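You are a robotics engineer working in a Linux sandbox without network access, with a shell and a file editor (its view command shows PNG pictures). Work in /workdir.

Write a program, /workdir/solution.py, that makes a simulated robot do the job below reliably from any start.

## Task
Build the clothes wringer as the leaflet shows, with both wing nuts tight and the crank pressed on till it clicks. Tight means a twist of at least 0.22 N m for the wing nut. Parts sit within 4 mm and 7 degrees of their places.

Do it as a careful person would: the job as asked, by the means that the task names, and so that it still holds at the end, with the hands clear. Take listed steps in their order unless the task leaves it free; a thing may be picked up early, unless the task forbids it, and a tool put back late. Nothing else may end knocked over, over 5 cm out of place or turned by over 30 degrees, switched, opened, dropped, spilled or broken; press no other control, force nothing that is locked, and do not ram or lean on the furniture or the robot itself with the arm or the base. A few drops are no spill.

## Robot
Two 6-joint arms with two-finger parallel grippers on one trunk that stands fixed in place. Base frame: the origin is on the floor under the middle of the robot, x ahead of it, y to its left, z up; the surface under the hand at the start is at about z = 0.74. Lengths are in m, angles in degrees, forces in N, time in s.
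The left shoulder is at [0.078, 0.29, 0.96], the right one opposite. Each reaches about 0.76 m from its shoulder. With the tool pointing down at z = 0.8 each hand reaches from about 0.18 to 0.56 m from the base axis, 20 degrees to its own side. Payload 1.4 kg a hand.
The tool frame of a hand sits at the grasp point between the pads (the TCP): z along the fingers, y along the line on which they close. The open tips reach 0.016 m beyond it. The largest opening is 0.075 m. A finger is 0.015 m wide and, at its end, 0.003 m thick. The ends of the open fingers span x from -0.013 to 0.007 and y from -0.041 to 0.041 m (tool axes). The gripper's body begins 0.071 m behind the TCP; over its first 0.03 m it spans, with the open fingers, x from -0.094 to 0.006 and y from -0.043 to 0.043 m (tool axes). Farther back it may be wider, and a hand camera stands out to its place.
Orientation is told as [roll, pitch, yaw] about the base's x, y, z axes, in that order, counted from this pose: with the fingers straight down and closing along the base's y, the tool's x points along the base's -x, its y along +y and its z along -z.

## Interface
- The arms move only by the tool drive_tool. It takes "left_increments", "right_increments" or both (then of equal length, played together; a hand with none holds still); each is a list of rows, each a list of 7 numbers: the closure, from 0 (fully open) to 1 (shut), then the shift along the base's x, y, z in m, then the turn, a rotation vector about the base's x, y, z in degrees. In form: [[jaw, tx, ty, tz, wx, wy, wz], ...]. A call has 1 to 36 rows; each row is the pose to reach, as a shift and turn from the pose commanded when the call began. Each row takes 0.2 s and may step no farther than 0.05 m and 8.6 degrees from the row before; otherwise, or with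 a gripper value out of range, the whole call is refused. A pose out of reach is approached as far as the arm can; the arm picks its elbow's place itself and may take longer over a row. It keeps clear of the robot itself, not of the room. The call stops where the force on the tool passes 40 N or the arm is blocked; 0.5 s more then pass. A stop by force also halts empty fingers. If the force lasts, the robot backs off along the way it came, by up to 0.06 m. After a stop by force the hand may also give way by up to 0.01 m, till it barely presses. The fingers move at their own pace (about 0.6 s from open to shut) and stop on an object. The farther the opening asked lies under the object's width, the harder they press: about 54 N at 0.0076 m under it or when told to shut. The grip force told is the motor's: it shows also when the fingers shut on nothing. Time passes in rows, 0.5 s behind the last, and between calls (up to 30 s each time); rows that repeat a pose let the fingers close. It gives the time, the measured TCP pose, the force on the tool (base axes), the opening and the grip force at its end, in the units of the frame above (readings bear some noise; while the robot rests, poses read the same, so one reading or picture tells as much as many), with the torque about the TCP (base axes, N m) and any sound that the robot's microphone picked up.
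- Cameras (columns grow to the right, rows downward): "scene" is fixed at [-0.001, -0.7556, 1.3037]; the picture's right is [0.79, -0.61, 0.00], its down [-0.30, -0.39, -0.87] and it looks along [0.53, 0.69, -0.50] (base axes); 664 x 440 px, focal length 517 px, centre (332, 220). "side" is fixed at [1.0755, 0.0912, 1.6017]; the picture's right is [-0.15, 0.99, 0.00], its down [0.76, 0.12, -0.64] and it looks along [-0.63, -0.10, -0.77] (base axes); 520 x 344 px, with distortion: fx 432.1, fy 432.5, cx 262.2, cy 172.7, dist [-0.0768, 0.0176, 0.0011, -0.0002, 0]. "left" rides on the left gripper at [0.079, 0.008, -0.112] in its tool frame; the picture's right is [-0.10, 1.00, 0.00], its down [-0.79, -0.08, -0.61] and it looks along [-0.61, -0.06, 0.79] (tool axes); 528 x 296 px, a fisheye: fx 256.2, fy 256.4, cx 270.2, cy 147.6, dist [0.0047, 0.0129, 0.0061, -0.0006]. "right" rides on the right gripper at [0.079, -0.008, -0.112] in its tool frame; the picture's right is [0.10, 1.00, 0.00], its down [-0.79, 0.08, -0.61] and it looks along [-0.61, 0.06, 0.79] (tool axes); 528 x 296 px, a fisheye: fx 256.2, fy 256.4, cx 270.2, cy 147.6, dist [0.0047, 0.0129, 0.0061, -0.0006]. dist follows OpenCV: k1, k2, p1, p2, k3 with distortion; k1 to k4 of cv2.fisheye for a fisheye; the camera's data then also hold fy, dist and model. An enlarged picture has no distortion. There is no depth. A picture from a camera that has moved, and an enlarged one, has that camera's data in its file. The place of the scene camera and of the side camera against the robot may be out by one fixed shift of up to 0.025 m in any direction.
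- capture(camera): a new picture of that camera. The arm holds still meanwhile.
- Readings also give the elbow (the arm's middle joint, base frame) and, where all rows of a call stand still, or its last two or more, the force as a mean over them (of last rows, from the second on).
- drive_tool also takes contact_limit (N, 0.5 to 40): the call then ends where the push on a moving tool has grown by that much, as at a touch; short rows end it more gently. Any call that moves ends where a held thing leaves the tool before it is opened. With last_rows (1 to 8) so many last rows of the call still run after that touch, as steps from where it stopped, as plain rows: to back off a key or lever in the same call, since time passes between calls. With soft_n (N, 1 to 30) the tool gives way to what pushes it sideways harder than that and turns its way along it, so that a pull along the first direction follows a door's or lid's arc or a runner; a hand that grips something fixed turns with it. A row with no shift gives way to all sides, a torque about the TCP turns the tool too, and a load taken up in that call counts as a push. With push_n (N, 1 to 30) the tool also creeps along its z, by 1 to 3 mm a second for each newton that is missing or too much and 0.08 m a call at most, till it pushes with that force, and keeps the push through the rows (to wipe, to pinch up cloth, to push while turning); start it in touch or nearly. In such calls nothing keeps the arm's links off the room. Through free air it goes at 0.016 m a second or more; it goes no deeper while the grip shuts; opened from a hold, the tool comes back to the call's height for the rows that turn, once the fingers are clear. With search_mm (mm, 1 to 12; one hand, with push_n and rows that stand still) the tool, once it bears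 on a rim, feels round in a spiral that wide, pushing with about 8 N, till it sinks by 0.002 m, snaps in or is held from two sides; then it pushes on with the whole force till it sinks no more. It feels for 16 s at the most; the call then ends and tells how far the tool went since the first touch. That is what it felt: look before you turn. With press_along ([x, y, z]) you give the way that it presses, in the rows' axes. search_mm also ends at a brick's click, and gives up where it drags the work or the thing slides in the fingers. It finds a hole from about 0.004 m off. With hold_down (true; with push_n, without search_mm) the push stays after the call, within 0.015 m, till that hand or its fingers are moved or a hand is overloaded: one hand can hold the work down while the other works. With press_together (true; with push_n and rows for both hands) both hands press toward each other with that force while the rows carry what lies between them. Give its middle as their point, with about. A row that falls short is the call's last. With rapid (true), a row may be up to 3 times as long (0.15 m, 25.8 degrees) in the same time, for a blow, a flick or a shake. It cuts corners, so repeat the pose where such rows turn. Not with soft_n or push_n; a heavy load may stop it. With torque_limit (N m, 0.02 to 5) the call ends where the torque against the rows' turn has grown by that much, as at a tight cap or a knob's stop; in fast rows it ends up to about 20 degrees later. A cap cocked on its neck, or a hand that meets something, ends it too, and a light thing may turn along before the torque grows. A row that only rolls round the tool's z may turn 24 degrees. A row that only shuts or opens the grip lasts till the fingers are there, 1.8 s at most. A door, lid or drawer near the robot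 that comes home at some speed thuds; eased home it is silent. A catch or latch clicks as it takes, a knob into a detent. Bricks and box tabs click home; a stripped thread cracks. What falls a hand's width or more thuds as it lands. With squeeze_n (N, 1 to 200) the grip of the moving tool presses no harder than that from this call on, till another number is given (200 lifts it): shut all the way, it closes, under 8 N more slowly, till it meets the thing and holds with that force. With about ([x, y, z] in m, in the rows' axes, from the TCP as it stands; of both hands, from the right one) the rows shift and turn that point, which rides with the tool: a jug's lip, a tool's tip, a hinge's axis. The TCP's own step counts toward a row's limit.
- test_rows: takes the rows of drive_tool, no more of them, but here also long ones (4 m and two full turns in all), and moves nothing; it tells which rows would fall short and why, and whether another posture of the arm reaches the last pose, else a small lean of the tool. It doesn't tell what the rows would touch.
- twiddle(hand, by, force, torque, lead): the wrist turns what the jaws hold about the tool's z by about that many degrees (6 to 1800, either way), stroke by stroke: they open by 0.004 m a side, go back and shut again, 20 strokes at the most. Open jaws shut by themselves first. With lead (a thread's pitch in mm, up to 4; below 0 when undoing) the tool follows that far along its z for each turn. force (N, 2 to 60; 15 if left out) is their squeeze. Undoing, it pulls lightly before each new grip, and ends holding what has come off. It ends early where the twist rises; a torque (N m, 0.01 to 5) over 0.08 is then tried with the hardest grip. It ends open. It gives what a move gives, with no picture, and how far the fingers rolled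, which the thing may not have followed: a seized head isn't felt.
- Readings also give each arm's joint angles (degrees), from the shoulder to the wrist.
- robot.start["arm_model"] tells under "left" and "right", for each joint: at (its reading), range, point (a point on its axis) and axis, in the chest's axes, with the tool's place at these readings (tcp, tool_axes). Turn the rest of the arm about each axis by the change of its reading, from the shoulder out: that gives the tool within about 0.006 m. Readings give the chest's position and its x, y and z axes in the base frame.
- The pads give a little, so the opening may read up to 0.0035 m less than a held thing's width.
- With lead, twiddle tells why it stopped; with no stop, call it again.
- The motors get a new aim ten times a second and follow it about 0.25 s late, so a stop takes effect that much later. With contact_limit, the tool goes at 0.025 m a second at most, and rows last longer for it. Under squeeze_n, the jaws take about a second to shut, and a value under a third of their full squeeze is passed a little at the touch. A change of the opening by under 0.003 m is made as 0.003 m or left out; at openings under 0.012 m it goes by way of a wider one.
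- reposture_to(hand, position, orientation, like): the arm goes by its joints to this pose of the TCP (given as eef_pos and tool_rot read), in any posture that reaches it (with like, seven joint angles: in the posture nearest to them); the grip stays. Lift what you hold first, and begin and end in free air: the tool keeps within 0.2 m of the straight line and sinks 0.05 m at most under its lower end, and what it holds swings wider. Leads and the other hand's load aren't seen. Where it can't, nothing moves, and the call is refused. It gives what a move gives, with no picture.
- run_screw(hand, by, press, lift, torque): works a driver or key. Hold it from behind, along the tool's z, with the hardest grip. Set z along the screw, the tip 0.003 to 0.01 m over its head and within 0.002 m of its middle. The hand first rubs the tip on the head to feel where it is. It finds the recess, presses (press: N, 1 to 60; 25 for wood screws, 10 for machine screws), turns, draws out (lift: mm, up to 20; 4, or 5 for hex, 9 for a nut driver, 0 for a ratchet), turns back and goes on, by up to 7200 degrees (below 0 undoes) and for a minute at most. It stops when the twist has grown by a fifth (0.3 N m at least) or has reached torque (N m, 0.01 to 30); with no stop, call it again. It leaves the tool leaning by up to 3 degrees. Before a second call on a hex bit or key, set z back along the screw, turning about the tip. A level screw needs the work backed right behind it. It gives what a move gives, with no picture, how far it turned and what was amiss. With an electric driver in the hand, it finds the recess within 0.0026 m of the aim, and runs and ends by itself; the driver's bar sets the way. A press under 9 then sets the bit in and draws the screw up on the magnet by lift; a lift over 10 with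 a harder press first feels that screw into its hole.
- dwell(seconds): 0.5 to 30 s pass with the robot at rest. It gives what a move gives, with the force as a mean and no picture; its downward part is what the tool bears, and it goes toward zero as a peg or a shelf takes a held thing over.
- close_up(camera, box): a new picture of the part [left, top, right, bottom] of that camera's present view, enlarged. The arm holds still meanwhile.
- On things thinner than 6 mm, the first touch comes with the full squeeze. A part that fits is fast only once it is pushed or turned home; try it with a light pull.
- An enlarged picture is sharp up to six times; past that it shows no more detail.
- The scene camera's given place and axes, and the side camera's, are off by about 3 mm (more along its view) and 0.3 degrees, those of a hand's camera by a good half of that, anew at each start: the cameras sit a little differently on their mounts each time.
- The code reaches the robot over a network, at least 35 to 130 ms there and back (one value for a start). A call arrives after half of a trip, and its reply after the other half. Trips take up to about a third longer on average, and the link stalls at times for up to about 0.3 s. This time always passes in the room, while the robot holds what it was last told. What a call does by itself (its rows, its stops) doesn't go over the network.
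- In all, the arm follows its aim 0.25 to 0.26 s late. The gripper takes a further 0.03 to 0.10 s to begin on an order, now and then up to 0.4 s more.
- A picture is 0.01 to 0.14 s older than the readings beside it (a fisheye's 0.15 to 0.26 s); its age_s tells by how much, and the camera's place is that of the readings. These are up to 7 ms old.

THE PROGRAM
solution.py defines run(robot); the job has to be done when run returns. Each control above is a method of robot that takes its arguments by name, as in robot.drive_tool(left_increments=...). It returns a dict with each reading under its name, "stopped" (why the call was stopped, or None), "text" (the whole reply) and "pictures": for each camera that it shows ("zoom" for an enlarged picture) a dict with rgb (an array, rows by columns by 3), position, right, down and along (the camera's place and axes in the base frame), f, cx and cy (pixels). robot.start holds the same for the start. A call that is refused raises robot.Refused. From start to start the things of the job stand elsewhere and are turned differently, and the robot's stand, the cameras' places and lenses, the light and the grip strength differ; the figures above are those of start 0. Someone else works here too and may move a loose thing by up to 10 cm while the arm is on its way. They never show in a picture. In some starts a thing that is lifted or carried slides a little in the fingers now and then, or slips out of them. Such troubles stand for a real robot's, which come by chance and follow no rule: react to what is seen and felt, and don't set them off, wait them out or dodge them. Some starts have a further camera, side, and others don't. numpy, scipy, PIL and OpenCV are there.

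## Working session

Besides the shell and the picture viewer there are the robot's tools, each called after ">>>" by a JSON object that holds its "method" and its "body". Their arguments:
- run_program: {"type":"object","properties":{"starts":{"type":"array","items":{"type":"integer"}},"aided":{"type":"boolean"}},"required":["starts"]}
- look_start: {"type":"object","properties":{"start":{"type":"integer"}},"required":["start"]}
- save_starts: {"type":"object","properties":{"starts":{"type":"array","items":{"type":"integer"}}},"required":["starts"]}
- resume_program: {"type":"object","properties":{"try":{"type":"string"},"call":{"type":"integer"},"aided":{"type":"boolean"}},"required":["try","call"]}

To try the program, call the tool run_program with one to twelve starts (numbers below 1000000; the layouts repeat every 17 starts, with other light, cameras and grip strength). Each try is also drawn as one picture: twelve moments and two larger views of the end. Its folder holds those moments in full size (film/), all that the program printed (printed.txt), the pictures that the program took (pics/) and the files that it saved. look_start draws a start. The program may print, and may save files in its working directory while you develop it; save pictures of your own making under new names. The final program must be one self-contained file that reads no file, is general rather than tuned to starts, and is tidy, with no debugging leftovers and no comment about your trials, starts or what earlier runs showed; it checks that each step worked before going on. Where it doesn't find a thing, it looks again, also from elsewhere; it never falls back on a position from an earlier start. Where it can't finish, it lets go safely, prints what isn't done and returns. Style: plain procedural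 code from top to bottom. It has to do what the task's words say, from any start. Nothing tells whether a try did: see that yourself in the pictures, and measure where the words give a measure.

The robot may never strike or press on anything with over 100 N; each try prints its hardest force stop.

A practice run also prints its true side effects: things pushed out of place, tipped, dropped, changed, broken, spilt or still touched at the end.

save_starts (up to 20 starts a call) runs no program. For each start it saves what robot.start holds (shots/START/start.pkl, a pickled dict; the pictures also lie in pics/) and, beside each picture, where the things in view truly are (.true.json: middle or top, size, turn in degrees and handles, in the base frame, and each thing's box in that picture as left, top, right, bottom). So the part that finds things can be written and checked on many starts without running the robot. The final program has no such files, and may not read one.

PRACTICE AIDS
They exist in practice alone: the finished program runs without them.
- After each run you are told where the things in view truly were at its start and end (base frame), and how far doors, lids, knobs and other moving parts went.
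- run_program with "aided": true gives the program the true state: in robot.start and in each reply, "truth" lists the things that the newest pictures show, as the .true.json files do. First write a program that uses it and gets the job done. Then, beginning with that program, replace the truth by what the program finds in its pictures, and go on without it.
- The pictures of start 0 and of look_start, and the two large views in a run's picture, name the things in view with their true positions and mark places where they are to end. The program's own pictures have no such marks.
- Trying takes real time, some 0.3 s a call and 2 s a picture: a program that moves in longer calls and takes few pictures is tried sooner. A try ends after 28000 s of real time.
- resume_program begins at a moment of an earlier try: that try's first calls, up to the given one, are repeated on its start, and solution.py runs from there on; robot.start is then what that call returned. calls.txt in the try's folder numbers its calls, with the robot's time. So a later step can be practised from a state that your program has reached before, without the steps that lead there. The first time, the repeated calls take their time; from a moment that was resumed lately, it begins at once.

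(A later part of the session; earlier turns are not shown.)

```bash
cd /workdir && cat src/90_fitting.py
```

```text
# ---------------------------------------------------------------- fitting parts into their seats

FASTENERS = {'wing nut': 7 * MM, 'crank': 10 * MM}
OVER_BEARINGS = 26 * MM


def site_points(seat, level):
    """The seat's sites with the part at that distance from its place."""
    return apply(cell.frame.pose, apply(seat.place, seat.sites) - level * seat.way)


def across(seat, vectors):
    """The two components, in the frame's axes, that lie across the seat's way."""
    return np.delete(vectors, np.abs(seat.way).argmax(), axis=-1)


def vagueness(seat, spread):
    """How large a spread of a site's place is against the seat's aim, and along the way against 2 mm."""
    axes = cell.frame.pose[:3, :3]
    sizes = np.sqrt(np.diag(axes.T @ spread[:3, :3] @ axes))
    return max(*across(seat, sizes) / seat.aim, sizes @ np.abs(seat.way) / (2 * MM))


def vantages(arm, thing, seat, level):
    """For a near and a far look at a part before its seat: the point looked at, the distance, the sides and their costs.

    A side costs the more, the less it would tell of how the part lies to its seat, and if it has been tried.
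    """
    points, screens = site_points(seat, level), arm_bodies(other_arm(arm))
    sides = directions((22, 40, 60, 78), 180 - arm.side * np.arange(-60, 121, 15))
    for distance in np.array([0.22, 0.29]) + 0.4 * np.ptp(points[:, 1]):
        eyes = points.mean(0) + distance * np.array(sides)
        costs = sum((10 * (np.linalg.norm(eyes - eye, axis=1) < 0.12) for eye in seat.eyes), np.zeros(len(eyes)))
        for point in points:
            belief = inverse(doubt_against_frame(thing, point) + spread_of(0.7 * MM, 0.3))
            for number, eye in enumerate(eyes):
                blur = sum(blur_from(eye, point, body, screens) for body in (cell.frame, thing))
                costs[number] += 25 * np.log(vagueness(seat, inverse(belief + inverse(blur)))) / len(points)
        yield points.mean(0), distance, sides, costs


def post_camera(arm, seat, looks, avoid=()):
    """Brings a hand's camera to the first of the looks that it can reach. Tells whether there was one."""
    posted = any(look_from(arm, *look, avoid) for look in looks)
    seat.eyes += [eye_of(arm)] * posted
    return posted


def post_watcher(arm, thing, seat, level):
    """Has the other hand watch the held part and the frame, out of the working hand's way. Tells whether it sees the frame."""
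    watcher, last, seen = other_arm(arm), part_at(seat, seat.height) @ inverse(thing.pose), set()
    tools = [last, last @ pose(-0.06 * Z), shifted(last, 0.06 * Z)]
    if thing.kind == 'wing nut':
        tools += [about(cell.frame.pose @ seat.place, turn(Z, -angle)) @ last for angle in (STROKE / 2, STROKE)]
    avoid = [body for tool in tools for body in arm_bodies(arm, tool, 0.06)]
    for _ in range(3):
        if len(seen) < 2 and post_camera(watcher, seat, vantages(watcher, thing, seat, level), avoid):
            seen = measure([watcher], thing, seat, level, 0.2) | measure([watcher], thing, seat, level)
    return 'frame' in seen


def measure(cameras, thing, seat, level, radius=0.06):
    """Looks at the frame and the part at the seat's sites. Returns the kinds of those that were seen."""
    points = site_points(seat, level)
    seen = set()
    for camera in cameras:
        screens = bodies_of([cell.frame]) + [body for arm in cell.arms for body in arm_bodies(arm)[:3]]
        shown = [point for point in points if in_lens(camera, point)[1]
                 and screened(screens, eye_of(camera), point + block((-15, 15), (-15, 15), (5, 20)) * MM).mean() < 0.8]
        close = shown and radius < 0.1 and seat.kind != 'drip pan'
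        for point, reach in [(point, radius) for point in shown] if close else [(points.mean(0), 0.2)]:
            view = snap(camera, point, reach)
            framed = observe(view, cell.frame, 6)
            seen |= {'frame'} if framed else set()
            seen |= {thing.kind} if observe(view, thing, bold=framed or thing.holder is not other_arm(camera)) else set()
    return seen


def part_at(seat, level):
    """The pose that is aimed at for the part at that distance from its place."""
    return cell.frame.pose @ shifted(seat.goal, seat.aside - level * seat.way)


def offsets(thing, seat, level):
    """How far the part's sites lie from where they are aimed at for a level, in the frame's axes."""
    symmetry = min(symmetries(thing.kind), key=lambda symmetry: gap(seat.place @ symmetry, seat.goal)[1])
    sites = apply(inverse(symmetry), seat.sites)
    return (apply(place_of(thing), sites) - apply(part_at(seat, level), sites)) @ cell.frame.pose[:3, :3]


def level_of(thing, seat):
    """How far the part's hindmost site has still to go."""
    return (-offsets(thing, seat, 0) @ seat.way).max()


def line_up(arm, thing, seat, cameras, level):
    for attempt in range(6):
        tool = part_at(seat, level) @ inverse(thing.pose)
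        if clearance(gripper(arm.width), tool[None], obstacles_for(thing))[0] < -MM:
            raise RuntimeError(f'the {thing.kind} has shifted in the fingers')
        settle(arm, tool, cell.frame.pose[:3, :3] @ seat.way)
        if attempt > 1 and gap(true_pose(arm), tool)[0] > 7 * MM:
            raise RuntimeError(f'something holds the {thing.kind} back')
        if thing.kind not in measure(cameras, thing, seat, level):
            check_hold(arm, thing)
        if (np.abs(across(seat, offsets(thing, seat, level))) < seat.aim).all():
            break


def rub(arm, thing, seat, radius):
    """Leads a plank round a small circle while it bears lightly on its pins, so that its holes drop over them."""
    tool = part_at(seat, seat.mouth - 5 * MM) @ inverse(thing.pose)
    circle = [shifted(tool, radius * rot(Z, angle) @ X) for angle in range(0, 420, 30)]
    work(arm, circle + [tool] * 2, 0.002)


def ease_in(arm, thing, seat, cameras, level):
    """Moves the part on to a level, a large one with more pushes if it lags. Tells whether its guides have taken it."""
    way = cell.frame.pose[:3, :3] @ seat.way
    for push in range(4 if thing.kind in PLANKS else 1 + (thing.kind in LARGE_PARTS and thing.kind != 'crank')):
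        if thing.kind in PLANKS and push and level_of(thing, seat) > seat.mouth - 4 * MM:
            rub(arm, thing, seat, (0.5 + 1.5 * push) * MM)
            work(arm, [part_at(seat, level) @ inverse(thing.pose)] * 2, 0.002)
        else:
            drive(arm, [shifted(arm.command, (level_of(thing, seat) - level) * way)] * 3, 0.002)
        measure(cameras, thing, seat, level)
        if level_of(thing, seat) < level + (2 + 3 * (push > 0)) * MM:
            break
    if thing.kind == 'wing nut':
        return start_thread(arm, seat, part_at(seat, seat.height) @ inverse(thing.pose))
    if thing.kind == 'crank':
        return slide_on(arm, thing, seat, cameras)
    return level_of(thing, seat) < max(seat.mouth - 4 * MM, level + 2 * MM)


def slide_on(arm, crank, seat, cameras):
    """Pushes the held crank lightly along the shaft. Tells whether it got so far that it will hang there."""
    for force in (1.5, 3, 4.5, 6):
        if level_of(crank, seat) < seat.height:
            break
        arm.thrusts = [(crank.pose[:3, 3], force * cell.frame.pose[:3, 1])]
        drive(arm, [arm.command] * 3, 0.003)
        measure(cameras, crank, seat, seat.height)
    relax(arm)
    return level_of(crank, seat) < seat.height + 3 * MM


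def lower(arm, distance):
    """Lowers a held part between its guides in short stretches, until it has gone so far or sticks."""
    start = true_pose(arm)
    for depth in np.linspace(0, distance, int(distance / 0.02) + 2)[1:]:
        target = shifted(start, -depth * Z)
        if work(arm, [target] * 2, 0.007) or gap(true_pose(arm), target)[0] > 0.008:
            return relax(arm)


def insert(arm, thing, seat):
    """Lines the held part up before its seat, eases it in as far as the height of its release and lets go.

    If it lands on its guides instead, it is lifted and tried again, aimed a little aside.
    """
    def tool(level):
        return part_at(seat, level) @ inverse(thing.pose)

    park(other_arm(arm))
    seat.aside, hover, entered = np.zeros(3), seat.mouth + 4 * MM, max(seat.height, seat.mouth - 0.01)
    arm.tried.append(tool(seat.height))
    travel(arm, tool(hover + 0.014))
    check_hold(arm, thing)
    seen = measure([arm], thing, seat, hover + 0.014)
    cameras = [arm] + [other_arm(arm)] * post_watcher(arm, thing, seat, hover + 0.014)
    if 'frame' not in seen and len(cameras) < 2:
        raise RuntimeError('the frame is not seen where it was')
    for attempt in range(5):
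        line_up(arm, thing, seat, cameras, hover)
        if ease_in(arm, thing, seat, cameras, entered):
            break
        miss = offsets(thing, seat, hover).mean(0) * (1 - np.abs(seat.way))
        seat.aside = rot(seat.way, 120) @ seat.aside if attempt else -seat.aim.mean() * unit(miss)
        glide(arm, shifted(true_pose(arm), -0.015 * cell.frame.pose[:3, :3] @ seat.way), pace=0.005)
        check_hold(arm, thing)
    else:
        raise RuntimeError(f'the {thing.kind} does not go in')
    seat.aside = np.zeros(3)
    if 'roller' in thing.kind:
        lower(arm, level_of(thing, seat) - OVER_BEARINGS - 0.014)
        line_up(arm, thing, seat, cameras, OVER_BEARINGS)
        entered = OVER_BEARINGS
    if seat.height < entered and thing.kind != 'crank':
        lower(arm, np.clip(level_of(thing, seat), entered - 5 * MM, entered + 3 * MM) - seat.height)
    if thing.borne > 2:
        thing.borne = 0.0
        limit_sag(arm)
        drive(arm, [arm.command] * 2, 0.004)
    hand_over(thing, cell.frame)
    if thing.kind in FASTENERS:
        seat.goal = pose(seat.place[:3, 3], thing.pose[:3, :3])
    else:
        thing.pose = seat.goal = min(seat.place @ symmetries(thing.kind), key=lambda place: gap(place, seat.goal)[1])
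    seat.part = thing
    let_go(arm, thing.width)
    check_seat(seat, cameras)


def sits(seat, cameras):
    """Whether the cameras show the part in its seat; a fastener need only be started."""
    thing, rest = seat.part, FASTENERS.get(seat.kind, 0)
    thing.pose = shifted(seat.goal, -rest / 2 * seat.way)
    doubt = 1.5 * MM + np.abs(seat.way) * rest / 3
    if thing.kind == 'wing nut':
        seen = any([look_at_nut(camera, thing, doubt) for camera in cameras])
    else:
        take_up(thing, doubt, 1.5)
        seen = thing.kind in measure(cameras, thing, seat, rest / 2)
    upright = 'roller' in thing.kind or rest or abs(thing.pose[2, 2]) > np.cos(np.radians(6))
    shift = apply(thing.pose, thing.model.centre) - apply(seat.goal, thing.model.centre) if not rest else offsets(thing, seat, 0)[0]
    return (seen and upright and -3 * MM < level_of(thing, seat) < rest + 2.5 * MM
            and np.linalg.norm(across(seat, shift)) < 3.8 * MM and np.abs(across(seat, offsets(thing, seat, 0))).max() < 6 * MM)


def check_seat(seat, cameras):
    """Makes sure that the part sits, if need be by looks from elsewhere. If it doesn't, it is a loose part again."""
    def evidence(level):
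        thing.pose = shifted(seat.goal, -level * seat.way)
        take_up(thing, 4 * MM, min(8, 0.4 / thing.model.size))
        return sum(fit_in(view, thing, cell.doubt).evidence for view in views)

    if cameras and sits(seat, cameras):
        return
    thing, views = seat.part, []
    arm = cell.arms[int(seat.place[1, 3] < 0)]
    for arm in (arm, arm, other_arm(arm)):
        thing.pose = shifted(seat.goal, -seat.mouth * seat.way)
        park(other_arm(arm))
        thing.pose = seat.goal
        take_up(thing, 4 * MM, 2)
        looks = list(vantages(arm, thing, seat, 0))
        thing.pose = shifted(seat.goal, -seat.mouth * seat.way)
        if post_camera(arm, seat, looks):
            views.append(snap(arm, site_points(seat, seat.mouth / 2).mean(0), thing.model.size + seat.mouth / 2 + 0.03))
            observe(views[-1], cell.frame, 6)
            if sits(seat, [arm]):
                return
    evidence(max(np.arange(0, seat.mouth + 0.012, 0.008), key=evidence))
    seat.part = None
    if not sum(observe(view, thing, 8) for view in views):
        lose(thing, 'is not in its seat')
    hand_over(thing, None)
    raise RuntimeError(f'the {thing.kind} sits amiss')
```

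```bash
cd /workdir && cat src/50_motion.py src/60_sight.py
```

```text
# ---------------------------------------------------------------- moving

def follow_play(arm, commands):
    """Keeps track of the side of its play on which each joint will lie after these commands."""
    motor = arm.joints
    for joints in joints_for(arm, np.array(commands)) - arm.sag:
        step = motor.clip(joints - LAG - 0.1, joints + LAG + 0.1) - motor
        motor, arm.play = motor + step, (arm.play + step / PLAY).clip(-1, 1)


def yielding(arm, joints, points, force):
    """By how many degrees the soft joints give way, in each of many postures, when a point of the hand pushes with a force."""
    links = link_poses(arm, joints)
    links[6] = links[6] @ pose(-TCP_ASIDE * X)
    torques = [(link[:, :3, :3] @ axis * np.cross(points - link[:, :3, 3], force)).sum(1) for link, axis in zip(links[1:], AXES)]
    return np.transpose(torques) / STIFFNESS


def braced(arm, commands):
    """The commands, changed by as much as the joints give way under the load that the hand bears or is to exert."""
    tools = np.array(commands)
    joints = joints_for(arm, tools)
    loads = [(apply(thing.pose, thing.model.centre), thing.borne * Z) for thing in held_by(arm)]
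    loads += [(0 * Z, HAND_WEIGHT * Z)] + arm.thrusts
    joints = joints + sum(yielding(arm, joints, apply(tools, point[None])[:, 0], force) for point, force in loads)
    return list(tool_at(arm, joints.clip(JOINT_LOW - 1, JOINT_HIGH + 1)))


def drive(arm, commands, pace=0.04, **options):
    """Leads the arm through commanded poses, at most pace (m) a row. Returns why it was stopped, if it was."""
    follow_play(arm, commands)
    path, corners = [], braced(arm, commands)
    for start, end in zip([arm.sent] + corners, corners):
        length, angle = gap(start, end)
        count = int(max(length / pace, angle / min(7.5, 400 * pace))) + 1
        path += [blend(start, end, step / count) for step in range(1, count + 1)]
    while path:
        count = next((n for n, place in enumerate(path) if n == 36 or gap(place, arm.sent)[1] > 95), len(path))
        closure = float(np.clip(1 - arm.opening / OPENING, 0, 1))
        rows = [[closure, *np.concatenate(difference(place, arm.sent)).tolist()] for place in path[:count]]
        reply = cell.robot.drive_tool(**{arm.name + '_increments': rows}, **options)
        take_readings(reply)
        if reply['stopped']:
            for either in cell.arms:
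                either.command, either.sent, either.thrusts = either.reading, either.reading, []
            return reply['stopped']
        if 'out of reach' in reply['text']:
            arm.command = tool_at(arm, arm.joints + arm.sag)
            arm.sent = braced(arm, [arm.command])[0]
            return 'a pose was out of reach'
        arm.sent, path = path[count - 1], path[count:]
    arm.command = commands[-1]
    return None


def drive_freely(arm, commands, pace=0.04):
    stopped = drive(arm, commands, pace)
    if stopped:
        raise RuntimeError(f'the {arm.name} arm was stopped: {stopped}')


def set_jaws(arm, opening, **options):
    arm.opening = min(opening, OPENING)
    drive(arm, [arm.command], **options)


def joint_line(start, end, step=5):
    return np.linspace(start, end, int(np.abs(end - start).max() / step) + 2)[1:]


def leading(arm, postures):
    """Commands that lead each joint by its sag and by the lag that its friction gives, and the joints' last ways."""
    ways = np.zeros(6)
    last, commands = arm.joints, []
    lead = joints_for(arm, arm.command) - arm.joints
    for joints in postures:
        moving = np.abs(joints - last) > 0.15
        ways, last = np.where(moving, np.sign(joints - last), ways), np.where(moving, joints, last)
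        commands.append(tool_at(arm, joints + np.where(ways == 0, lead, arm.sag + ways * LAG)))
    return commands, ways


def learn_sag(arm, missed):
    """Takes over most of what the joints missed, but little of a miss so wide that something must have been in the way."""
    arm.sag = arm.sag + 0.7 * missed / max(1, gap(tool_at(arm, arm.joints + missed), arm.reading)[0] / 0.008, np.abs(missed).max() / 5)


def limit_sag(arm):
    """A large sag only holds for the posture in which it was learnt."""
    arm.sag = arm.sag / max(1, np.abs(arm.sag).max())


def follow(arm, postures, pace=0.04):
    """Moves through joint postures in free air."""
    commands, ways = leading(arm, postures)
    drive_freely(arm, commands + commands[-1:], pace)
    if gap(arm.reading, tool_at(arm, postures[-1]))[0] > 0.02:
        relax(arm)
        raise RuntimeError(f'the {arm.name} arm fell short of its goal')
    learn_sag(arm, np.abs(ways) * (postures[-1] - arm.joints))


def glide(arm, *targets, pace=0.02):
    """Moves the tool along straight lines through true poses."""
    start, postures = arm.reading, []
    for target in targets:
        end = reading_for(arm, target)
        length, angle = gap(start, end)
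        count = int(max(length / pace, angle / 6)) + 1
        postures += [joints_for(arm, blend(start, end, step / count)) for step in range(1, count + 1)]
        start = end
    follow(arm, postures, 1.5 * pace)


def work(arm, targets, pace=0.04, **options):
    """Moves the tool through true poses while it is in touch with something. Returns why it was stopped, if it was."""
    return drive(arm, leading(arm, [joints_for(arm, reading_for(arm, target)) for target in targets])[0], pace, **options)


def relax(arm):
    """Takes the push off the tool where it stands."""
    arm.thrusts = []
    limit_sag(arm)
    drive(arm, [tool_at(arm, (arm.joints + arm.sag).clip(JOINT_LOW, JOINT_HIGH))] * 2, 0.01)


def settle(arm, target, way=-Z, run_up=0.014):
    """Brings the tool to a true pose with a slow run-up along the way.

    The joints stick, slip and have play. They only come to rest alike if they always arrive from the same side.
    """
    wanted = reading_for(arm, target)
    run = joints_for(arm, wanted) - joints_for(arm, shifted(wanted, -run_up * way))
    ways = np.where(np.abs(run) > 0.1, np.sign(run), (1, 1, 1, 1, -1, -1))
    play, arm.play = arm.play, ways
    joints = joints_for(arm, reading_for(arm, target))
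    arm.play = play
    run = ways * np.maximum(np.abs(run), 2 * PLAY + 0.25)
    aim = joints + arm.sag + ways * LAG
    start = aim - run - 2 * ways * LAG
    drive_freely(arm, [tool_at(arm, posture) for posture in (start, start, *(aim - share * run for share in (0.7, 0.45, 0.25, 0.1, 0, 0)))])
    learn_sag(arm, joints - arm.joints)


def surroundings(arm, but=()):
    """The bodies that the arm must keep clear of."""
    things = [thing for thing in cell.things if thing.holder is not arm and not any(thing is other for other in but)]
    return bodies_of(things) + cell.fixtures + arm_bodies(other_arm(arm))


def height_of(movers, places):
    """The height of the movers' lowest corner at each place."""
    corners = np.vstack([apply(offset, model.corners) for model, offset in movers])
    return (places[:, 2, :3] @ corners.T).min(1) + places[:, 2, 3]


def room_along(arm, postures, width=None):
    """The clearance of the arm, with what it holds, at each of the postures."""
    links = link_poses(arm, np.array(postures))
    tools = true_pose(arm, links[6])
    movers = gripper(arm.width if width is None else width) + [(thing.model, thing.pose) for thing in held_by(arm)]
    obstacles = surroundings(arm)
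    cap = 0.025
    return np.minimum.reduce([clearance(movers, tools, obstacles, cap), height_of(movers, tools) - cell.table - 8 * MM,
                              clearance([(WRIST, np.eye(4))], links[4], obstacles, cap),
                              clearance([(FOREARM, np.eye(4))], links[3], arm_bodies(other_arm(arm)), cap)])


def wind_out(arm, reading):
    """Postures that lead from a pose toward the open space before the robot, each step to where there is most room."""
    steps, run = 0.016 * unit(np.delete(block(*[(-1, 0, 1)] * 3), 13, axis=0)), []
    way = unit((0.27, reading[1, 3] / 2 + 0.1 * arm.side, 1.1) - reading[:3, 3])
    for _ in range(20):
        postures = joints_for(arm, shifted(reading, steps))
        merits = 10 * np.log(room_along(arm, postures).clip(0, 0.02) + 2 * MM) + leeway(postures).clip(None, 3) + 250 * steps @ way
        reading = shifted(reading, steps[merits.argmax()])
        run.append(postures[merits.argmax()])
    return np.array(run)


def ways_off(arm, reading, winding):
    """Runs of postures that lead from a pose into more open space: straight, upward after a step aside, or winding."""
    back = -reading[:3, 2]
    homeward = unit((arm.foot - reading[:3, 3]) * (1, 1, 0))
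    shifts = (0.04 * Z, 0.05 * back, 0.1 * Z, 0.07 * (Z + homeward), 0.11 * back, 0.18 * Z, 0.05 * Z - 0.12 * X,
              0.1 * Z - 0.18 * X, 0.15 * Z + 0.1 * homeward, 0.25 * Z + 0.1 * homeward, 0.12 * Z + 0.2 * homeward)
    paths = [np.outer((0.25, 0.5, 0.75, 1), shift) for shift in shifts]
    paths += [step + np.outer((0, 0.05, 0.1, 0.15), Z) for step in (0.03 * X, -0.03 * X, 0.04 * back)]
    runs = [joints_for(arm, shifted(reading, path)) for path in paths]
    if winding:
        wound = wind_out(arm, reading)
        runs += [wound[:count] for count in (4, 8, 14, 20)]
    return [[]] + [list(run) for run in runs if leeway(run).min() > -3]


def route(arm, goal, worst=150):
    """The joint postures of a short and roomy way to a true pose, or None if all ways are worse than allowed."""
    start, end = arm.joints, joints_for(arm, reading_for(arm, goal))
    if leeway(end) < -4:
        return None
    ends = tool_at(arm, np.array([start, end]))
    tight = room_along(arm, [start, end])
    marks = np.array([(0, 0, 0), (0.05, 0, -0.06), (-0.05, 0.04, -0.06)])

    def lines(corners):
        return np.vstack([joint_line(a, b, 2.0) for a, b in zip(corners, corners[1:])])

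    def length(corners):
        return np.abs(np.diff(corners, axis=0)[:, :4]).max(1).sum()

    def narrowness(corners, every=1):
        """A cost for passing near things, other than by leaving or entering the two ends."""
        if len(corners) == 1:
            return 0.0
        postures = lines(corners)[::-every]
        away = np.linalg.norm(apply(tool_at(arm, postures), marks)[:, None] - apply(ends, marks), axis=3).max(2)
        room = room_along(arm, postures)
        least = room[room < (np.minimum(tight, 0.012) - 2.5 * MM + np.maximum(0.12 * away, 0.3 * away - 0.006)).min(1)].min(initial=0.02)
        return 1 / max(least + 2 * MM, 1e-9) - 1 / 0.022

    outs = [(run, narrowness(run)) for run in ([start] + run for run in ways_off(arm, ends[0], worst > 200))]
    ins = [(run, narrowness(run)) for run in (run[::-1] + [end] for run in ways_off(arm, ends[1], worst > 200))]
    plans = []
    for out, leaving in outs:
        for into, entering in ins:
            middle = (out[-1] + into[0]) / 2
            raised = np.r_[middle[0], -15, 80, 85, middle[4:]]
            for via in ([], [(middle + raised) / 2], [raised]):
                plans.append((length(out + via + into) + leaving + entering + 10 * len(via), out, via, into))
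    best, limit = None, length([start, end]) + worst
    for cost, out, via, into in sorted(plans, key=lambda plan: plan[0]):
        crossing = [out[-1], *via, into[0]]
        if cost < limit and cost + narrowness(crossing, 6) < limit and cost + narrowness(crossing) < limit:
            best, limit = out + via + into, cost + narrowness(crossing)
    return None if best is None else lines(best)


def travel(arm, goal, postures=None):
    """Moves along a route, the slower the less room it has."""
    for worst in (90, 1500):
        postures = route(arm, goal, worst) if postures is None else postures
    if postures is None:
        raise RuntimeError(f'no clear way for the {arm.name} arm')
    limit_sag(arm)
    postures = np.vstack([arm.joints, postures])
    points = tool_at(arm, postures)
    steps = np.array([max(length / 0.035, angle / 6.5) for length, angle in map(gap, points, points[1:])])
    room = minimum_filter1d(room_along(arm, postures), 4)[1:]
    times = np.r_[0, np.cumsum(steps / np.interp(room, (0.003, 0.012, 0.024), (0.16, 0.33, 1)))]
    moments = np.linspace(0, times[-1], int(times[-1]) + 2)[1:]
    follow(arm, np.column_stack([np.interp(moments, times, column) for column in postures.T]), 0.048)


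def rest_pose(arm):
    return tool_pose((0.27, 0.42 * arm.side, 1.05), 20, 25 * arm.side)


def park(arm):
    """Brings the arm to its rest, and before it the other one if that is in the way."""
    if gap(true_pose(arm), rest_pose(arm))[0] > 0.04:
        postures = route(arm, rest_pose(arm), 120)
        postures = route(arm, rest_pose(arm), 300) if postures is None else postures
        if postures is None and gap(true_pose(other_arm(arm)), rest_pose(other_arm(arm)))[0] > 0.04:
            travel(other_arm(arm), rest_pose(other_arm(arm)))
        travel(arm, rest_pose(arm), postures)


# ---------------------------------------------------------------- looking with the hands' cameras

GOOD_FIT = 0.42


def eye_of(arm):
    return apply(true_pose(arm), arm.mount[:3, 3])


def in_lens(arm, point):
    """Where the hand's fisheye shows a point, and whether that is within its picture."""
    local = apply(inverse(true_pose(arm) @ arm.mount), point)
    pixel = (arm.lens['cx'], arm.lens['cy']) + arm.lens['f'] * np.arctan2(np.hypot(*local[:2]), local[2]) * unit(local[:2])
    return pixel, ((pixel > 0) & (pixel < arm.lens['rgb'].shape[1::-1])).all()


def snap(arm, point, radius):
    """An enlarged picture of what lies within the radius of a point."""
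    distance = np.linalg.norm(point - eye_of(arm))
    half = np.clip(arm.lens['f'] * np.arctan2(radius, distance), 25, 145)
    middle = in_lens(arm, point)[0].clip(half, np.array(arm.lens['rgb'].shape[1::-1]) - half)
    box = [int(edge) for edge in (*(middle - half), *(middle + half))]
    view = make_view(cell.robot.close_up(camera=arm.name, box=box)['pictures']['zoom'])
    view.arm, view.reading, view.width, view.other_arm = arm, arm.reading, arm.width, arm_bodies(other_arm(arm))
    age_errors()
    update_view(view)
    return view


def update_view(view):
    tool = true_pose(view.arm, view.reading)
    view.pose = tool @ view.arm.mount
    view.screens = [(model, tool @ offset) for model, offset in gripper(view.width)[:3]] + view.other_arm + [(STAND, np.eye(4))]


def find_fingers(arm):
    """Corrects the camera's place on the hand from where it shows the fingers."""
    view = snap(arm, apply(true_pose(arm), -0.015 * Z), 0.06)
    view.pose, view.screens = arm.mount, [(HAND, np.eye(4))]
    fit = refine([view], gripper(arm.width)[:2], arm.mount[:3, 3], spread_of(2 * MM, 0.15), (14, 8, 4, 3))
    if fit.score > 0.3:
        arm.mount = inverse(fit.motion) @ arm.mount


def effects_on(thing, pivot):
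    """How the filter's errors shift a thing's point and turn the thing."""
    effects = np.zeros((6, len(cell.errors)))
    if cell.frame in (thing, thing.holder):
        effects[:, FRAME_ERRORS] = carried(cell.frame.pose, pivot)
    elif thing.holder is not None:
        effects[:, thing.holder.errors] = error_effects(thing.holder, thing.holder.joints, pivot)
    if thing is cell.subject:
        effects[:, SUBJECT_ERRORS] = carried(place_of(thing) @ pose(thing.model.centre), pivot)
    return effects


def doubt_against_frame(thing, pivot):
    effects = effects_on(thing, pivot) - effects_on(cell.frame, pivot)
    return effects @ cell.doubt @ effects.T


def take_up(thing, shift, degrees):
    """Makes the thing the subject, its pose in doubt by so much along and about the base's axes."""
    cell.subject = thing
    set_doubt(SUBJECT_ERRORS, spread_of(shift, degrees, place_of(thing)[:3, :3].T))


def upset(thing):
    """What the filter's doubt grows by if the frame or the subject has slid on the table or between the pads, or been shifted."""
    extra, errors = np.zeros_like(cell.doubt), FRAME_ERRORS if thing is cell.frame else SUBJECT_ERRORS
    if thing.holder in cell.arms:
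        extra[errors, errors] = spread_of((6 * MM, 0.5 * MM, 6 * MM), (1, 10, 1), thing.pose[:3, :3].T)
    elif thing.holder is None and thing.model.size > 0.1:
        extra[errors, errors] = spread_of((8 * MM, 8 * MM, 0.1 * MM), (0.02, 0.02, 2), thing.pose[:3, :3].T)
    else:
        extra[errors, errors] = spread_of(6 * MM, min(10, 0.3 / thing.model.size))
    return extra


def fit_in(view, thing, doubt):
    """Fits a thing to the view near its expected pose. The evidence weighs the edges met against the surprise.

    A roller's soft outline tells little of how it tips toward the camera, and a few of the frame's rounded edges little of its turn.
    """
    place = place_of(thing)
    screens = bodies_of(other for other in cell.things if other is not thing)
    shown = visible_edges(view, thing.model, place, screens)
    points = apply(place, thing.model.points[shown] if len(shown) else thing.model.centre[None])
    pivot, levers = points.mean(0), np.sqrt(points.var(0).sum() - points.var(0)) + MM
    effects = effects_on(thing, pivot)
    effects[:, view.arm.errors] -= error_effects(view.arm, joints_for(view.arm, view.reading), pivot)
    expected = effects @ doubt @ effects.T
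    fit = register(view, (thing.model, place), pivot, 2 * expected + spread_of(0.7 * MM, 0.3), screens)
    shift, spin = difference(fit.motion @ pose(pivot), pose(pivot))
    sight = view.pose[:3, 3] - pivot
    angles = 0.1 + 0.01 / thing.model.size + np.array([3, 3, 0]) * ('roller' in thing.kind)
    flaws = spread_of(np.linalg.norm(sight) * np.array([0.001, 0.001, 0.003]), angles, facing(unit(sight)))
    flaws[3:, 3:] += np.diag(0.6 * MM / levers) ** 2 * (thing is cell.frame)
    fit.twist, fit.effects, fit.doubt = np.r_[shift, np.radians(spin)], effects, doubt
    fit.weight = np.linalg.solve(np.eye(6) + fit.information @ (flaws + expected), fit.information)
    fit.evidence = fit.count * (fit.score - GOOD_FIT + 0.05 * (thing.kind == 'spring')) - fit.twist @ fit.weight @ fit.twist / 3
    return fit


def learn(view, fit):
    """Updates the filter, and the poses that it looks after, with a fit."""
    linked = fit.doubt @ fit.effects.T
    cell.errors += linked @ fit.weight @ fit.twist
    cell.doubt = fit.doubt - linked @ fit.weight @ linked.T
    cell.doubt = (cell.doubt + cell.doubt.T) / 2
    for body, errors, centre in ((cell.frame, FRAME_ERRORS, 0), (cell.subject, SUBJECT_ERRORS, 1)):
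        if body is not None:
            pivot, twist = pose(centre * body.model.centre), cell.errors[errors]
            body.pose = body.pose @ pivot @ pose(twist[:3], rot(np.degrees(twist[3:]))) @ inverse(pivot)
        cell.errors[errors] = 0
    cell.table = cell.frame.pose[2, 3]
    update_view(view)


def observe(view, thing, least=3, bold=True):
    """Measures the frame or the subject in the view, if bold also where it may have slid. Tells whether it was seen."""
    fit = fit_in(view, thing, cell.doubt)
    if bold and fit.count > 25 and (fit.score < (0.47 if thing is cell.frame else 0.62) or fit.twist @ fit.weight @ fit.twist > 20):
        bolder = fit_in(view, thing, cell.doubt + upset(thing))
        bolder.evidence -= 6 + 0.06 * bolder.count
        fit = max(fit, bolder, key=lambda fit: fit.evidence)
    if fit.evidence > least:
        learn(view, fit)
    return fit.evidence > least


def directions(leans, bearings):
    """Unit vectors that lean from the vertical by so many degrees, toward each of the bearings."""
    return [rot(Z, bearing) @ rot(Y, lean) @ Z for lean in leans for bearing in bearings]


def facing(side):
    """A rotation whose z axis points against the side."""
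    return Rotation.align_vectors([-side], [Z])[0].as_matrix()


def look_from(arm, point, distance, sides, costs=None, avoid=()):
    """Moves the camera to see a point from one of the sides, the cheaper or else the earlier the better.

    Tells whether it could.
    """
    tools, merits = [], []
    for side, cost in zip(sides, np.linspace(0, 15, len(sides)) if costs is None else costs):
        for raised in (15, 5):
            tools += list(pose(point + distance * side, rot(side, np.arange(0, 360, 20)) @ facing(side) @ rot(X, -raised)))
            merits += [raised / 3 - cost] * 18
    tools = np.array(tools) @ inverse(arm.mount)
    joints = postures_for(arm, tools)
    merits += leeway(joints).clip(None, 12) - np.abs(joints - arm.joints).max(1) / 20 - np.abs(joints[:, 5]) / 15
    movers = gripper(arm.width) + [(thing.model, thing.pose) for thing in held_by(arm)]
    usable = np.flatnonzero((leeway(joints) > 2) & (height_of(movers, tools) > cell.table + 0.03))
    usable = usable[clearance(movers, tools[usable], surroundings(arm) + list(avoid), 0.025) > 0.02]
    for index in usable[np.argsort(-merits[usable])][:30]:
        apart = clearance(arm_bodies(arm, tools[index], arm.width), np.eye(4)[None], avoid, 0.025)[0]
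        postures = route(arm, tools[index]) if min(apart, room_along(arm, joints[[index]])[0]) > 0.018 else None
        if postures is not None:
            travel(arm, tools[index], postures)
            return True
    return False


def blur_from(eye, point, thing, screens):
    """The 6 x 6 spread that a close picture of a point, taken from the eye, would leave in a thing's pose."""
    view = SimpleNamespace(pose=pose(eye, facing(unit(eye - point))), f=264 / 0.06 * np.linalg.norm(eye - point), cx=264, cy=264,
                           rgb=np.empty((528, 528, 0)), screens=screens)
    place, information = place_of(thing), inverse(spread_of(0.02, 10))
    index = visible_edges(view, thing.model, place, bodies_of(other for other in cell.things if other is not thing), most=150)
    if len(index):
        points = apply(place, thing.model.points[index])
        slopes = edge_slopes(view, points, edge_pixels(view, points, thing.model.tangents[index] @ place[:3, :3].T)[1], point)
        information += slopes.T @ slopes / 20
    return inverse(information)
```

```bash
cd /workdir && cat src/75_grips.py src/80_seats.py
```

```text
# ---------------------------------------------------------------- choosing grips
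# A grip is the tool's pose in the part's frame. Grips and the postures that they ask for are given
# costs, which grow as reach, room or hold get scarce and are infinite where these are lacking.

PAD_SPOT, TIP_SPOT = np.array([(-1, 0, 7), (1.5, 0, 11.5)]) * MM
PAD = np.array([(x, 0, z) for z in np.arange(15, -10, -2) for x in np.arange(5.5, 0.9 * (z - 16), -2)]) * MM
SLACK = 3 * MM
STROKE = 80
NUT_TILTS = [shifted(turn(X, tilt), 5.4 * MM * Z) for tilt in (30, -30)]


def pinches(kind):
    """The ways to pinch a part, in mm: the closing axis, the width, the points between the pads and a cost."""
    spokes = [rot(Y, angle) @ X for angle in range(0, 180, 15)]
    if 'bearing' in kind:
        height = {'bottom bearing': 20, 'tall bearing': 45, 'pinned bearing': 18}[kind]
        levels = [level for level in (3, 8, 14, 22, 31, 37, 42) if level <= height] + [height - 2] * (height < 25)
        return [(Y, 27, block((-11, -4, 4, 11), (0,), levels), 0), (X, 37.8, block((0,), (-11.6, 11.6), levels[::2]), 2)]
    if 'roller' in kind:
        return [(spoke, 44, block((0,), (-20, 0, 20), (0,)) + out * np.cross(spoke, Y), 0) for spoke in spokes for out in (-4, 4)]
    if kind == 'spring':
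        return [(rot(X, 90) @ spoke, 16.6, block((0,), (0,), (4, 10, 20.6, 26.6)), 0) for spoke in spokes]
    if kind in PLANKS:
        width, thickness = (56, 12) if kind == 'bridge' else (46, 10)
        inward, middle = width / 2 - 13, (thickness / 2,)
        return [(X, width, block((0,), (-132, -120, -90, -60, -30, 0, 30, 60, 90, 120, 132), (thickness - 3,)), 0),
                (Z, thickness, block((-inward, inward), (-80, -40, 0, 40, 80), middle), 0),
                (Z, thickness, block((-17, -13, 13, 17), (-131, -125, 125, 131), middle), 0)]
    if kind == 'wing nut':
        return [(X, 35.5, block((0,), (0,), (10.5, 13, 16)), 1.5), (Y, 4, block((-13.5, 13.5), (0,), (15, 18)), 0),
                (Y, 15.6, block((0,), (0,), (6, 9)), 0.5), (Z, 11, block((-1, 1), (-5.5, 5.5), (5.5,)), 0)]
    if kind == 'crank':
        return ([(spoke, 21.2, block((0,), (-28, -40), (-54.5,)), spoke[0] ** 2) for spoke in spokes]
                + [(spoke, 21.4, block((0,), (4, 9), (0,)), 0) for spoke in spokes[::2]]
                + [(Y, 5.7, block((0,), (-2.8,), (-22, -30)), 0), (X, 21, block((0,), (-2.8,), (-18, -30)), 0)])
    return [(X, 0.8, block((-49.6, 49.6), (-60, -40, -20, 0, 20, 40, 60), (13, 16)), 0)]


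@cache
def grips_of(kind):
    """All grips on a kind of part, with their widths and costs."""
    model = MODELS[kind]
    solid = make_model([corners / MM for corners in model.pieces], 1.2 if kind == 'wing nut' else 9)
    rows = []
    for axis, width, points, cost in pinches(kind):
        first = unit(np.cross(axis, Y if abs(axis[1]) < 0.5 and kind != 'spring' else Z))
        rotations = [rot(axis, angle) @ np.column_stack([np.cross(side * axis, first), side * axis, first])
                     for side in (1, -1) for angle in range(0, 360, 10)]
        spots = [PAD_SPOT] + (kind in ('wing nut', 'spring')) * [TIP_SPOT]
        poses = np.array([pose(point * MM - rotation @ spot, rotation) for spot in spots for point in points for rotation in rotations])
        touch = np.minimum(*(distances(solid, apply(poses, PAD + side * (width / 2 - 0.4) * MM * Y), MM) < 0.3 * MM
                             for side in (1, -1)))
        area = 4 * touch.sum(1) + 1e-9
        middle = apply(inverse(poses), model.centre[None])[:, 0] - 4 * touch @ PAD / area[:, None]
        costs = cost + 50 / area + (np.linalg.norm(middle, axis=1) / (0.02 if 'roller' in kind else 0.08)) ** 2
        free = clearance(gripper(width * MM + 2 * SLACK), poses, [(solid, np.eye(4))], SLACK) > SLACK - MM
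        free &= clearance(gripper(width * MM + 3 * MM)[:2], poses, [(solid, np.eye(4))], SLACK) > 1.3 * MM
        rows += [(place, width * MM, cost) for place, cost, good in zip(poses, costs, free & (area > 25)) if good]
    return SimpleNamespace(**dict(zip(('poses', 'widths', 'costs'), map(np.array, zip(*rows)))))


def some_of(grips, index):
    return SimpleNamespace(poses=grips.poses[index], widths=grips.widths[index], costs=grips.costs[index])


def grip_on(thing):
    """The present grip on a held part, as a set of one."""
    return SimpleNamespace(poses=inverse(thing.pose)[None], widths=np.array([thing.width]), costs=np.zeros(1))


def symmetries(kind):
    """The motions that leave a part the same as far as its use goes."""
    if kind in ('crank', 'grey roller'):
        ends = [np.eye(4)]
    else:
        ends = [np.eye(4), turn(X if kind == 'spring' else Z, 180)]
    if 'roller' in kind or kind == 'spring':
        spins = [turn(Z if kind == 'spring' else Y, angle) for angle in range(0, 360, 15)]
    elif kind == 'wing nut':
        spins = [turn(Z, angle) for angle in range(0, 180, 10)]
    else:
        spins = [np.eye(4), turn(X, 180)] if kind == 'tall bearing' else [np.eye(4)]
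    middle = pose(MODELS[kind].centre * Z * (kind != 'crank'))
    return np.array([middle @ end @ spin @ inverse(middle) for end in ends for spin in spins])


def reach_costs(arm, tools, motions=()):
    """What it costs the arm to reach the tool poses, and these after each of the motions."""
    room = np.min([leeway(postures_for(arm, motion @ tools)) for motion in [np.eye(4), *motions]], axis=0)
    return np.where(room > 2, 8 / (room.clip(2) + 1), np.inf)


def room_costs(tools, widths, obstacles, floor):
    """What the gripper's nearness to the obstacles and the floor costs, with its jaws a little wider than the widths."""
    _, some, back = np.unique(np.column_stack([np.round(tools.reshape(-1, 16), 4) + 0.0, widths]), axis=0,
                              return_index=True, return_inverse=True)
    tools, widths, room = tools[some], widths[some], np.zeros(len(some))
    for width in np.unique(widths):
        index = np.flatnonzero(widths == width)
        parts = gripper(width + 2 * SLACK)
        room[index] = np.minimum(2 * (height_of(parts[:2], tools[index]) - floor) + MM,
                                 (height_of(parts[2:], tools[index]) - cell.table - BOARD) / 2)
        for movers, share, least in ((parts[:2], 1, 0), (parts[2:], 0.5, 4 * MM), (gripper(width)[:2], 1, 0)):
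            index = index[room[index] > 0]
            room[index] = np.minimum(room[index], share * (clearance(movers, tools[index], obstacles, 8 * MM / share + least) - least))
    return np.where(room > 0, 6 * MM / (room.clip(0) + MM), np.inf)[back.ravel()]


def costs_at(arm, grips, places, obstacles, floor, motions=(), extra=0.0):
    """The costs of the grips (rows) on a part at each of the places (columns).

    Without motions to make there, the hand comes along its own axis and leaves upward. Poses that were tried in vain cost more.
    """
    tools = (places[None] @ grips.poses[:, None]).reshape(-1, 4, 4)
    costs = reach_costs(arm, tools, motions or (pose(-0.045 * tools[:, :3, 2]), pose(0.04 * Z)))
    costs += (extra + np.zeros((len(grips.poses), len(places)))).ravel()
    index = np.flatnonzero(costs < np.inf)
    costs[index] += room_costs(tools[index], np.repeat(grips.widths, len(places))[index], obstacles, floor)
    index = np.flatnonzero(costs < costs.min(initial=np.inf) + 12)
    wrists = link_poses(arm, postures_for(arm, tools[index]))[4]
    costs[index] += np.interp(clearance([(WRIST, np.eye(4))], wrists, obstacles), (0, 2 * MM, 0.012), (1e6, 3, 0))
    costs[costs > 1e3] = np.inf
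    for tried in arm.tried:
        costs[index] += 2 * (np.linalg.norm((tools[index] - tried)[:, :3] * (1, 1, 1, 15), axis=(1, 2)) < 0.6)
    return costs.reshape(len(grips.poses), len(places))


def obstacles_for(thing):
    return bodies_of(other for other in cell.things if other is not thing and other.holder not in cell.arms) + cell.fixtures


def floor_under(model, place):
    return np.clip(apply(place, model.corners)[:, 2].min(), cell.table, cell.table + BOARD)


def pick_costs(arm, thing, grips):
    """The robot's platform shouldn't hide the part from the hand's camera.

    A nut that rests on one wing would flip over if it were squeezed by its wings' ends.
    """
    place = place_of(thing)
    flips = (thing.kind == 'wing nut' and abs(place[2, 0]) > 0.18) & (grips.widths > 0.03)
    eyes = apply(place @ grips.poses, [arm.mount[:3, 3] - 0.03 * Z])[:, 0]
    costs = np.where(flips, np.inf, grips.costs) + 5 * hidden(STAND, apply(place, thing.model.centre) - 0.015 * X, eyes)
    return costs + costs_at(arm, grips, place[None], obstacles_for(thing), floor_under(thing.model, place))[:, 0]


def seat_costs(arm, thing, grips, seat):
    """For each grip, the least cost of bringing the part to its seat, its pose there and the height at which to let go.

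    A nut's cost is the highest along its first stroke.
    """
    options = [(seat.place @ lean @ symmetry, cost, height) for lean, cost, height in seat.releases for symmetry in symmetries(thing.kind)]
    goals, extras, heights = map(np.array, zip(*options))
    costs = np.full((len(grips.poses), len(options)), np.inf)
    way = cell.frame.pose[:3, :3] @ seat.way
    for height in np.unique(heights):
        columns = np.flatnonzero(heights == height)
        rows = np.flatnonzero(costs.min(1) > extras[columns].min() + 2)
        costs[np.ix_(rows, columns)] = costs_at(
            arm, some_of(grips, rows), shifted(cell.frame.pose @ goals[columns], -height * way), obstacles_for(thing),
            cell.table, [pose(-way * (seat.mouth + 0.015 - height))], extras[columns])
    if thing.kind == 'wing nut':
        costs = np.max([np.roll(costs, angle // 10, axis=1) for angle in range(0, STROKE + 1, 10)], axis=0)
    return costs.min(1), goals[costs.argmin(1)], heights[costs.argmin(1)]


def likely(costs, count):
    """The indices of up to so many of the cheaper entries, varied but with the very cheapest."""
    order = np.argsort(costs)
    order = order[costs[order] < min(costs.min() + 3, 1e3)]
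    return order[np.unique((np.linspace(0, 1, count) ** 1.5 * (len(order) - 1)).astype(int))] if len(order) else order


def stages(thing):
    """The poses in which a small part can be set down with most room: on the parts board, a nut also where large parts lay."""
    grid = block((-33, -15, 5, 30), range(-135, 140, 15), (0,)) * MM
    spots = [apply(other.home, y * Y) for other in held_by(cell.frame) for y in (-0.06, 0.06)
             if thing.kind == 'wing nut' and other.kind in ('drip pan', 'cream roller')]
    count = 4 + len(spots)
    spots += [spot for other in cell.things if other.kind == 'parts board' for spot in apply(other.pose, grid)]
    if thing.kind not in SMALL_PARTS or not spots:
        return np.zeros((0, 4, 4))
    spots, places = np.array(spots) * (1, 1, 0) + (cell.table + 0.018) * Z, []
    room = np.min([distances(model, apply(inverse(place), spots), 0.05) for model, place in parts_known(but=thing)], axis=0)
    for _ in range(count):
        spot = spots[room.argmax()]
        places += [resting(thing.kind, rest, spot, cell.table + BOARD) for rest in turned([UPRIGHT], 0, 360, 30) if room.max() > 0.028]
        room[np.linalg.norm(spots - spot, axis=1) < 0.08] = 0
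    return np.array(places).reshape(-1, 4, 4)


def meeting_places(thing):
    """The poses in free air in which a part can go from one hand to the other."""
    rolls = range(0, 360, 45) if thing.kind == 'crank' or thing.kind in SMALL_PARTS else (0, 45, -45)
    places = np.array([pose(point, rotation) @ pose(-thing.model.centre)
                       for point in block((0.3, 0.38), (-0.1, 0, 0.1), (cell.table + 0.15, cell.table + 0.27))
                       for rotation in turned([rot(Y, roll) for roll in rolls], 0, 360, 30)])
    return places[clearance([(thing.model, np.eye(4))], places, obstacles_for(thing), 0.04) > 0.035]


def onward_costs(thing, seat):
    """For each arm, what each grip on the part costs from when it is taken until the part is in its seat.

    An arm that can't reach the seat of a large part may still hold the part while the other takes a better grip.
    """
    grips = grips_of(thing.kind)
    onward = {arm.name: grips.costs + seat_costs(arm, thing, grips, seat)[0] for arm in cell.arms}
    for arm in cell.arms:
        if thing.kind in LARGE_PARTS and onward[arm.name].min() == np.inf:
            index = likely(grips.costs, 40)
            onward[arm.name][index] = grips.costs[index] + ways_by_hand(arm, thing, some_of(grips, index), onward)[0]
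    return onward


def ways_by_stage(arm, thing, grips, onward):
    """For each grip, the least cost of setting the part down and taking it anew, and where to do so.

    A nut may be let go tilted, for it falls onto its foot.
    """
    places, obstacles, floor = stages(thing), obstacles_for(thing), cell.table + BOARD
    after = np.full(len(places), np.inf)
    for taker in cell.arms if len(places) else ():
        index = likely(onward[taker.name], 150)
        costs = costs_at(taker, some_of(grips_of(thing.kind), index), places, obstacles, floor)
        after = np.vstack([after, costs + onward[taker.name][index, None]]).min(0)
    if not (after < np.inf).any():
        return np.full(len(grips.poses), np.inf), None
    if thing.kind == 'wing nut':
        places = np.vstack([places] + [places @ tilt for tilt in NUT_TILTS])
        after = np.r_[after, after + 1, after + 1]
    costs = costs_at(arm, grips, places, obstacles, floor, extra=after + 2.5)
    return costs.min(1), places[costs.argmin(1)]


def ways_by_hand(arm, thing, grips, onward):
    """For each grip, the least cost of passing the part to the other hand, where to do so and that hand's grip."""
    taker, places, obstacles = other_arm(arm), meeting_places(thing), obstacles_for(thing)
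    index = likely(onward[taker.name], 60)
    if not len(index):
        return np.full(len(grips.poses), np.inf), None, None
    takes = some_of(grips_of(thing.kind), index)
    given = costs_at(arm, grips, places, obstacles, cell.table + 0.02, extra=5 * (places[:, 2, 3] - cell.table))
    taken = costs_at(taker, takes, places, obstacles, cell.table + 0.02) + onward[taker.name][index, None]
    costs, choices = [], []
    for grip, width, give in zip(grips.poses, grips.widths, given):
        giver = [(model, grip @ pose(-back * Z) @ offset) for model, offset in gripper(width + 0.012) for back in (0, 0.035)]
        room = np.min([clearance(gripper(takes.widths.max() + 0.016), takes.poses @ pose(-back * Z), giver, 0.03)
                       for back in (0, 0.025, 0.05)], axis=0)
        total = give + taken + np.where(room > 5 * MM, 0.03 / room.clip(MM), np.inf)[:, None]
        for _ in range(8):
            j, k = np.unravel_index(total.argmin(), total.shape)
            if total[j, k] == np.inf or arms_pass(arm, places[k] @ grip, places[k] @ takes.poses[j]):
                break
            total[np.linalg.norm(takes.poses[:, :3, :3] - takes.poses[j, :3, :3], axis=(1, 2)) < 0.5, k] = np.inf
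        else:
            total[j, k] = np.inf
        costs.append(total[j, k] + (1 if thing.kind in LARGE_PARTS else 5))
        choices.append((j, k))
    return np.array(costs), places[[k for _, k in choices]], [some_of(takes, [j]) for j, _ in choices]


def arms_pass(arm, tool, other_tool):
    """Whether the wrists and forearms stay clear while the other hand comes along its axis to its pose."""
    ours = arm_bodies(arm, tool, 0.03)
    for back in (0, 0.05):
        theirs = arm_bodies(other_arm(arm), other_tool @ pose(-back * Z), 0.03)
        if min(clearance(a[4:], np.eye(4)[None], b, 0.02)[0] for a, b in ((ours, theirs), (theirs, ours))) < 0.015:
            return False
    return True


def choose_pick(things, seat):
    """The arm, the part and the grip with which the seat is filled at the least cost."""
    options = []
    for thing in things:
        grips, onward = grips_of(thing.kind), onward_costs(thing, seat)
        for arm in cell.arms:
            picks = pick_costs(arm, thing, grips)
            total = picks + onward[arm.name] - grips.costs
            index = likely(picks, 150)
            if len(index) and total.min() > picks.min() + 6:
                total[index] = np.minimum(total[index], picks[index] + ways_by_stage(arm, thing, some_of(grips, index), onward)[0])
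            index = likely(picks, 30)
            if len(index) and total.min() > picks.min() + (5 if thing.kind in LARGE_PARTS else 14):
                total[index] = np.minimum(total[index], picks[index] + ways_by_hand(arm, thing, some_of(grips, index), onward)[0])
            total = np.minimum(total, picks + 100)
            options.append((total.min(), thing, arm, total.argmin()))
    cost, thing, arm, index = min(options, key=lambda option: option[0])
    if cost == np.inf:
        raise RuntimeError(f'no grip on the {seat.kind} is in reach')
    return arm, thing, some_of(grips, [index])


# ---------------------------------------------------------------- where the parts belong, in the frame's axes

def make_seat(kind, point, mouth, heights, cost=0.0, way=-Z, sites=((0, 0, 0),), aim=(1.2, 0.5)):
    """A part's place, given in mm. Coming along the way, the part meets its guides at the mouth's distance from there.

    It may be let go at the heights, each mm of which has a cost; a release is (lean, cost, height). The sites are the points of the part that
    have to be brought within the aim, across and along the rollers.
    """
    releases = [(np.eye(4), cost * height, height * MM) for height in heights]
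    place = pose(np.array(point) * MM)
    return SimpleNamespace(kind=kind, place=place, goal=place.copy(), mouth=mouth * MM, way=way, releases=releases,
                           sites=np.array(sites) * MM, aim=np.array(aim) * MM, part=None, done=False, troubles=0, eyes=[])


def pan_seat():
    seat = make_seat('drip pan', (0, 0, 12.5), 5, (1,), sites=((-50, 95, 0), (-50, -95, 0)), aim=(1.8, 1.8))
    seat.releases += [(about(pose(-0.05 * X), turn(Y, -lean)), lean / 10, MM) for lean in (10, 20, 30)]
    return seat


def board_seat(x):
    seat = make_seat('feed board', (x, 0, 97), 14.5, (1, 4, 7, 9), 0.2, sites=((0, 126, 0), (0, -126, 0)), aim=(1, 1))
    seat.releases += [(turn(Y, side * lean), cost, 9 * MM) for side in (1, -1) for lean, cost in ((6, 3.2), (12, 6))]
    return seat


def leaflet_seats():
    """The seats in the order of the leaflet's steps."""
    ends = (126, -126)
    holes = [(0, y, 0) for y in ends]
    return [
        pan_seat(),
        *(make_seat('bottom bearing', (0, y, 70), 115, range(17, 100, 10), 0.05) for y in ends),
        make_seat('grey roller', (0, 0, 89.2), 108, (1,), sites=holes, aim=(3, 1.5)),
        *(make_seat('tall bearing', (0, y, 90), 95, range(1, 72, 10), 0.05) for y in ends),
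        make_seat('cream roller', (0, 0, 134.2), 63, (1,), sites=holes, aim=(3, 1.5)),
        *(make_seat('pinned bearing', (0, y, 135), 50, (12, 18, 24, 30, 36), 0.05) for y in ends),
        *(make_seat('spring', (0, y, 153), 14, (2, 5, 8, 10), 0.2, aim=(1, 1)) for y in ends),
        make_seat('bridge', (0, 0, 185), 21, (1, 5, 9), 0.2, sites=((-20.7, 126, 0), (20.7, -126, 0)), aim=(0.7, 0.7)),
        *(make_seat('wing nut', (-20.7 * np.sign(y), y, 198), 8, (3.5,), aim=(0.7, 0.7)) for y in ends),
        board_seat(56.5),
        board_seat(-56.5),
        make_seat('crank', (0, -168, 89.2), 23, (6,), way=Y, sites=((0, 18, 0),), aim=(0.8, 0.8)),
    ]
```

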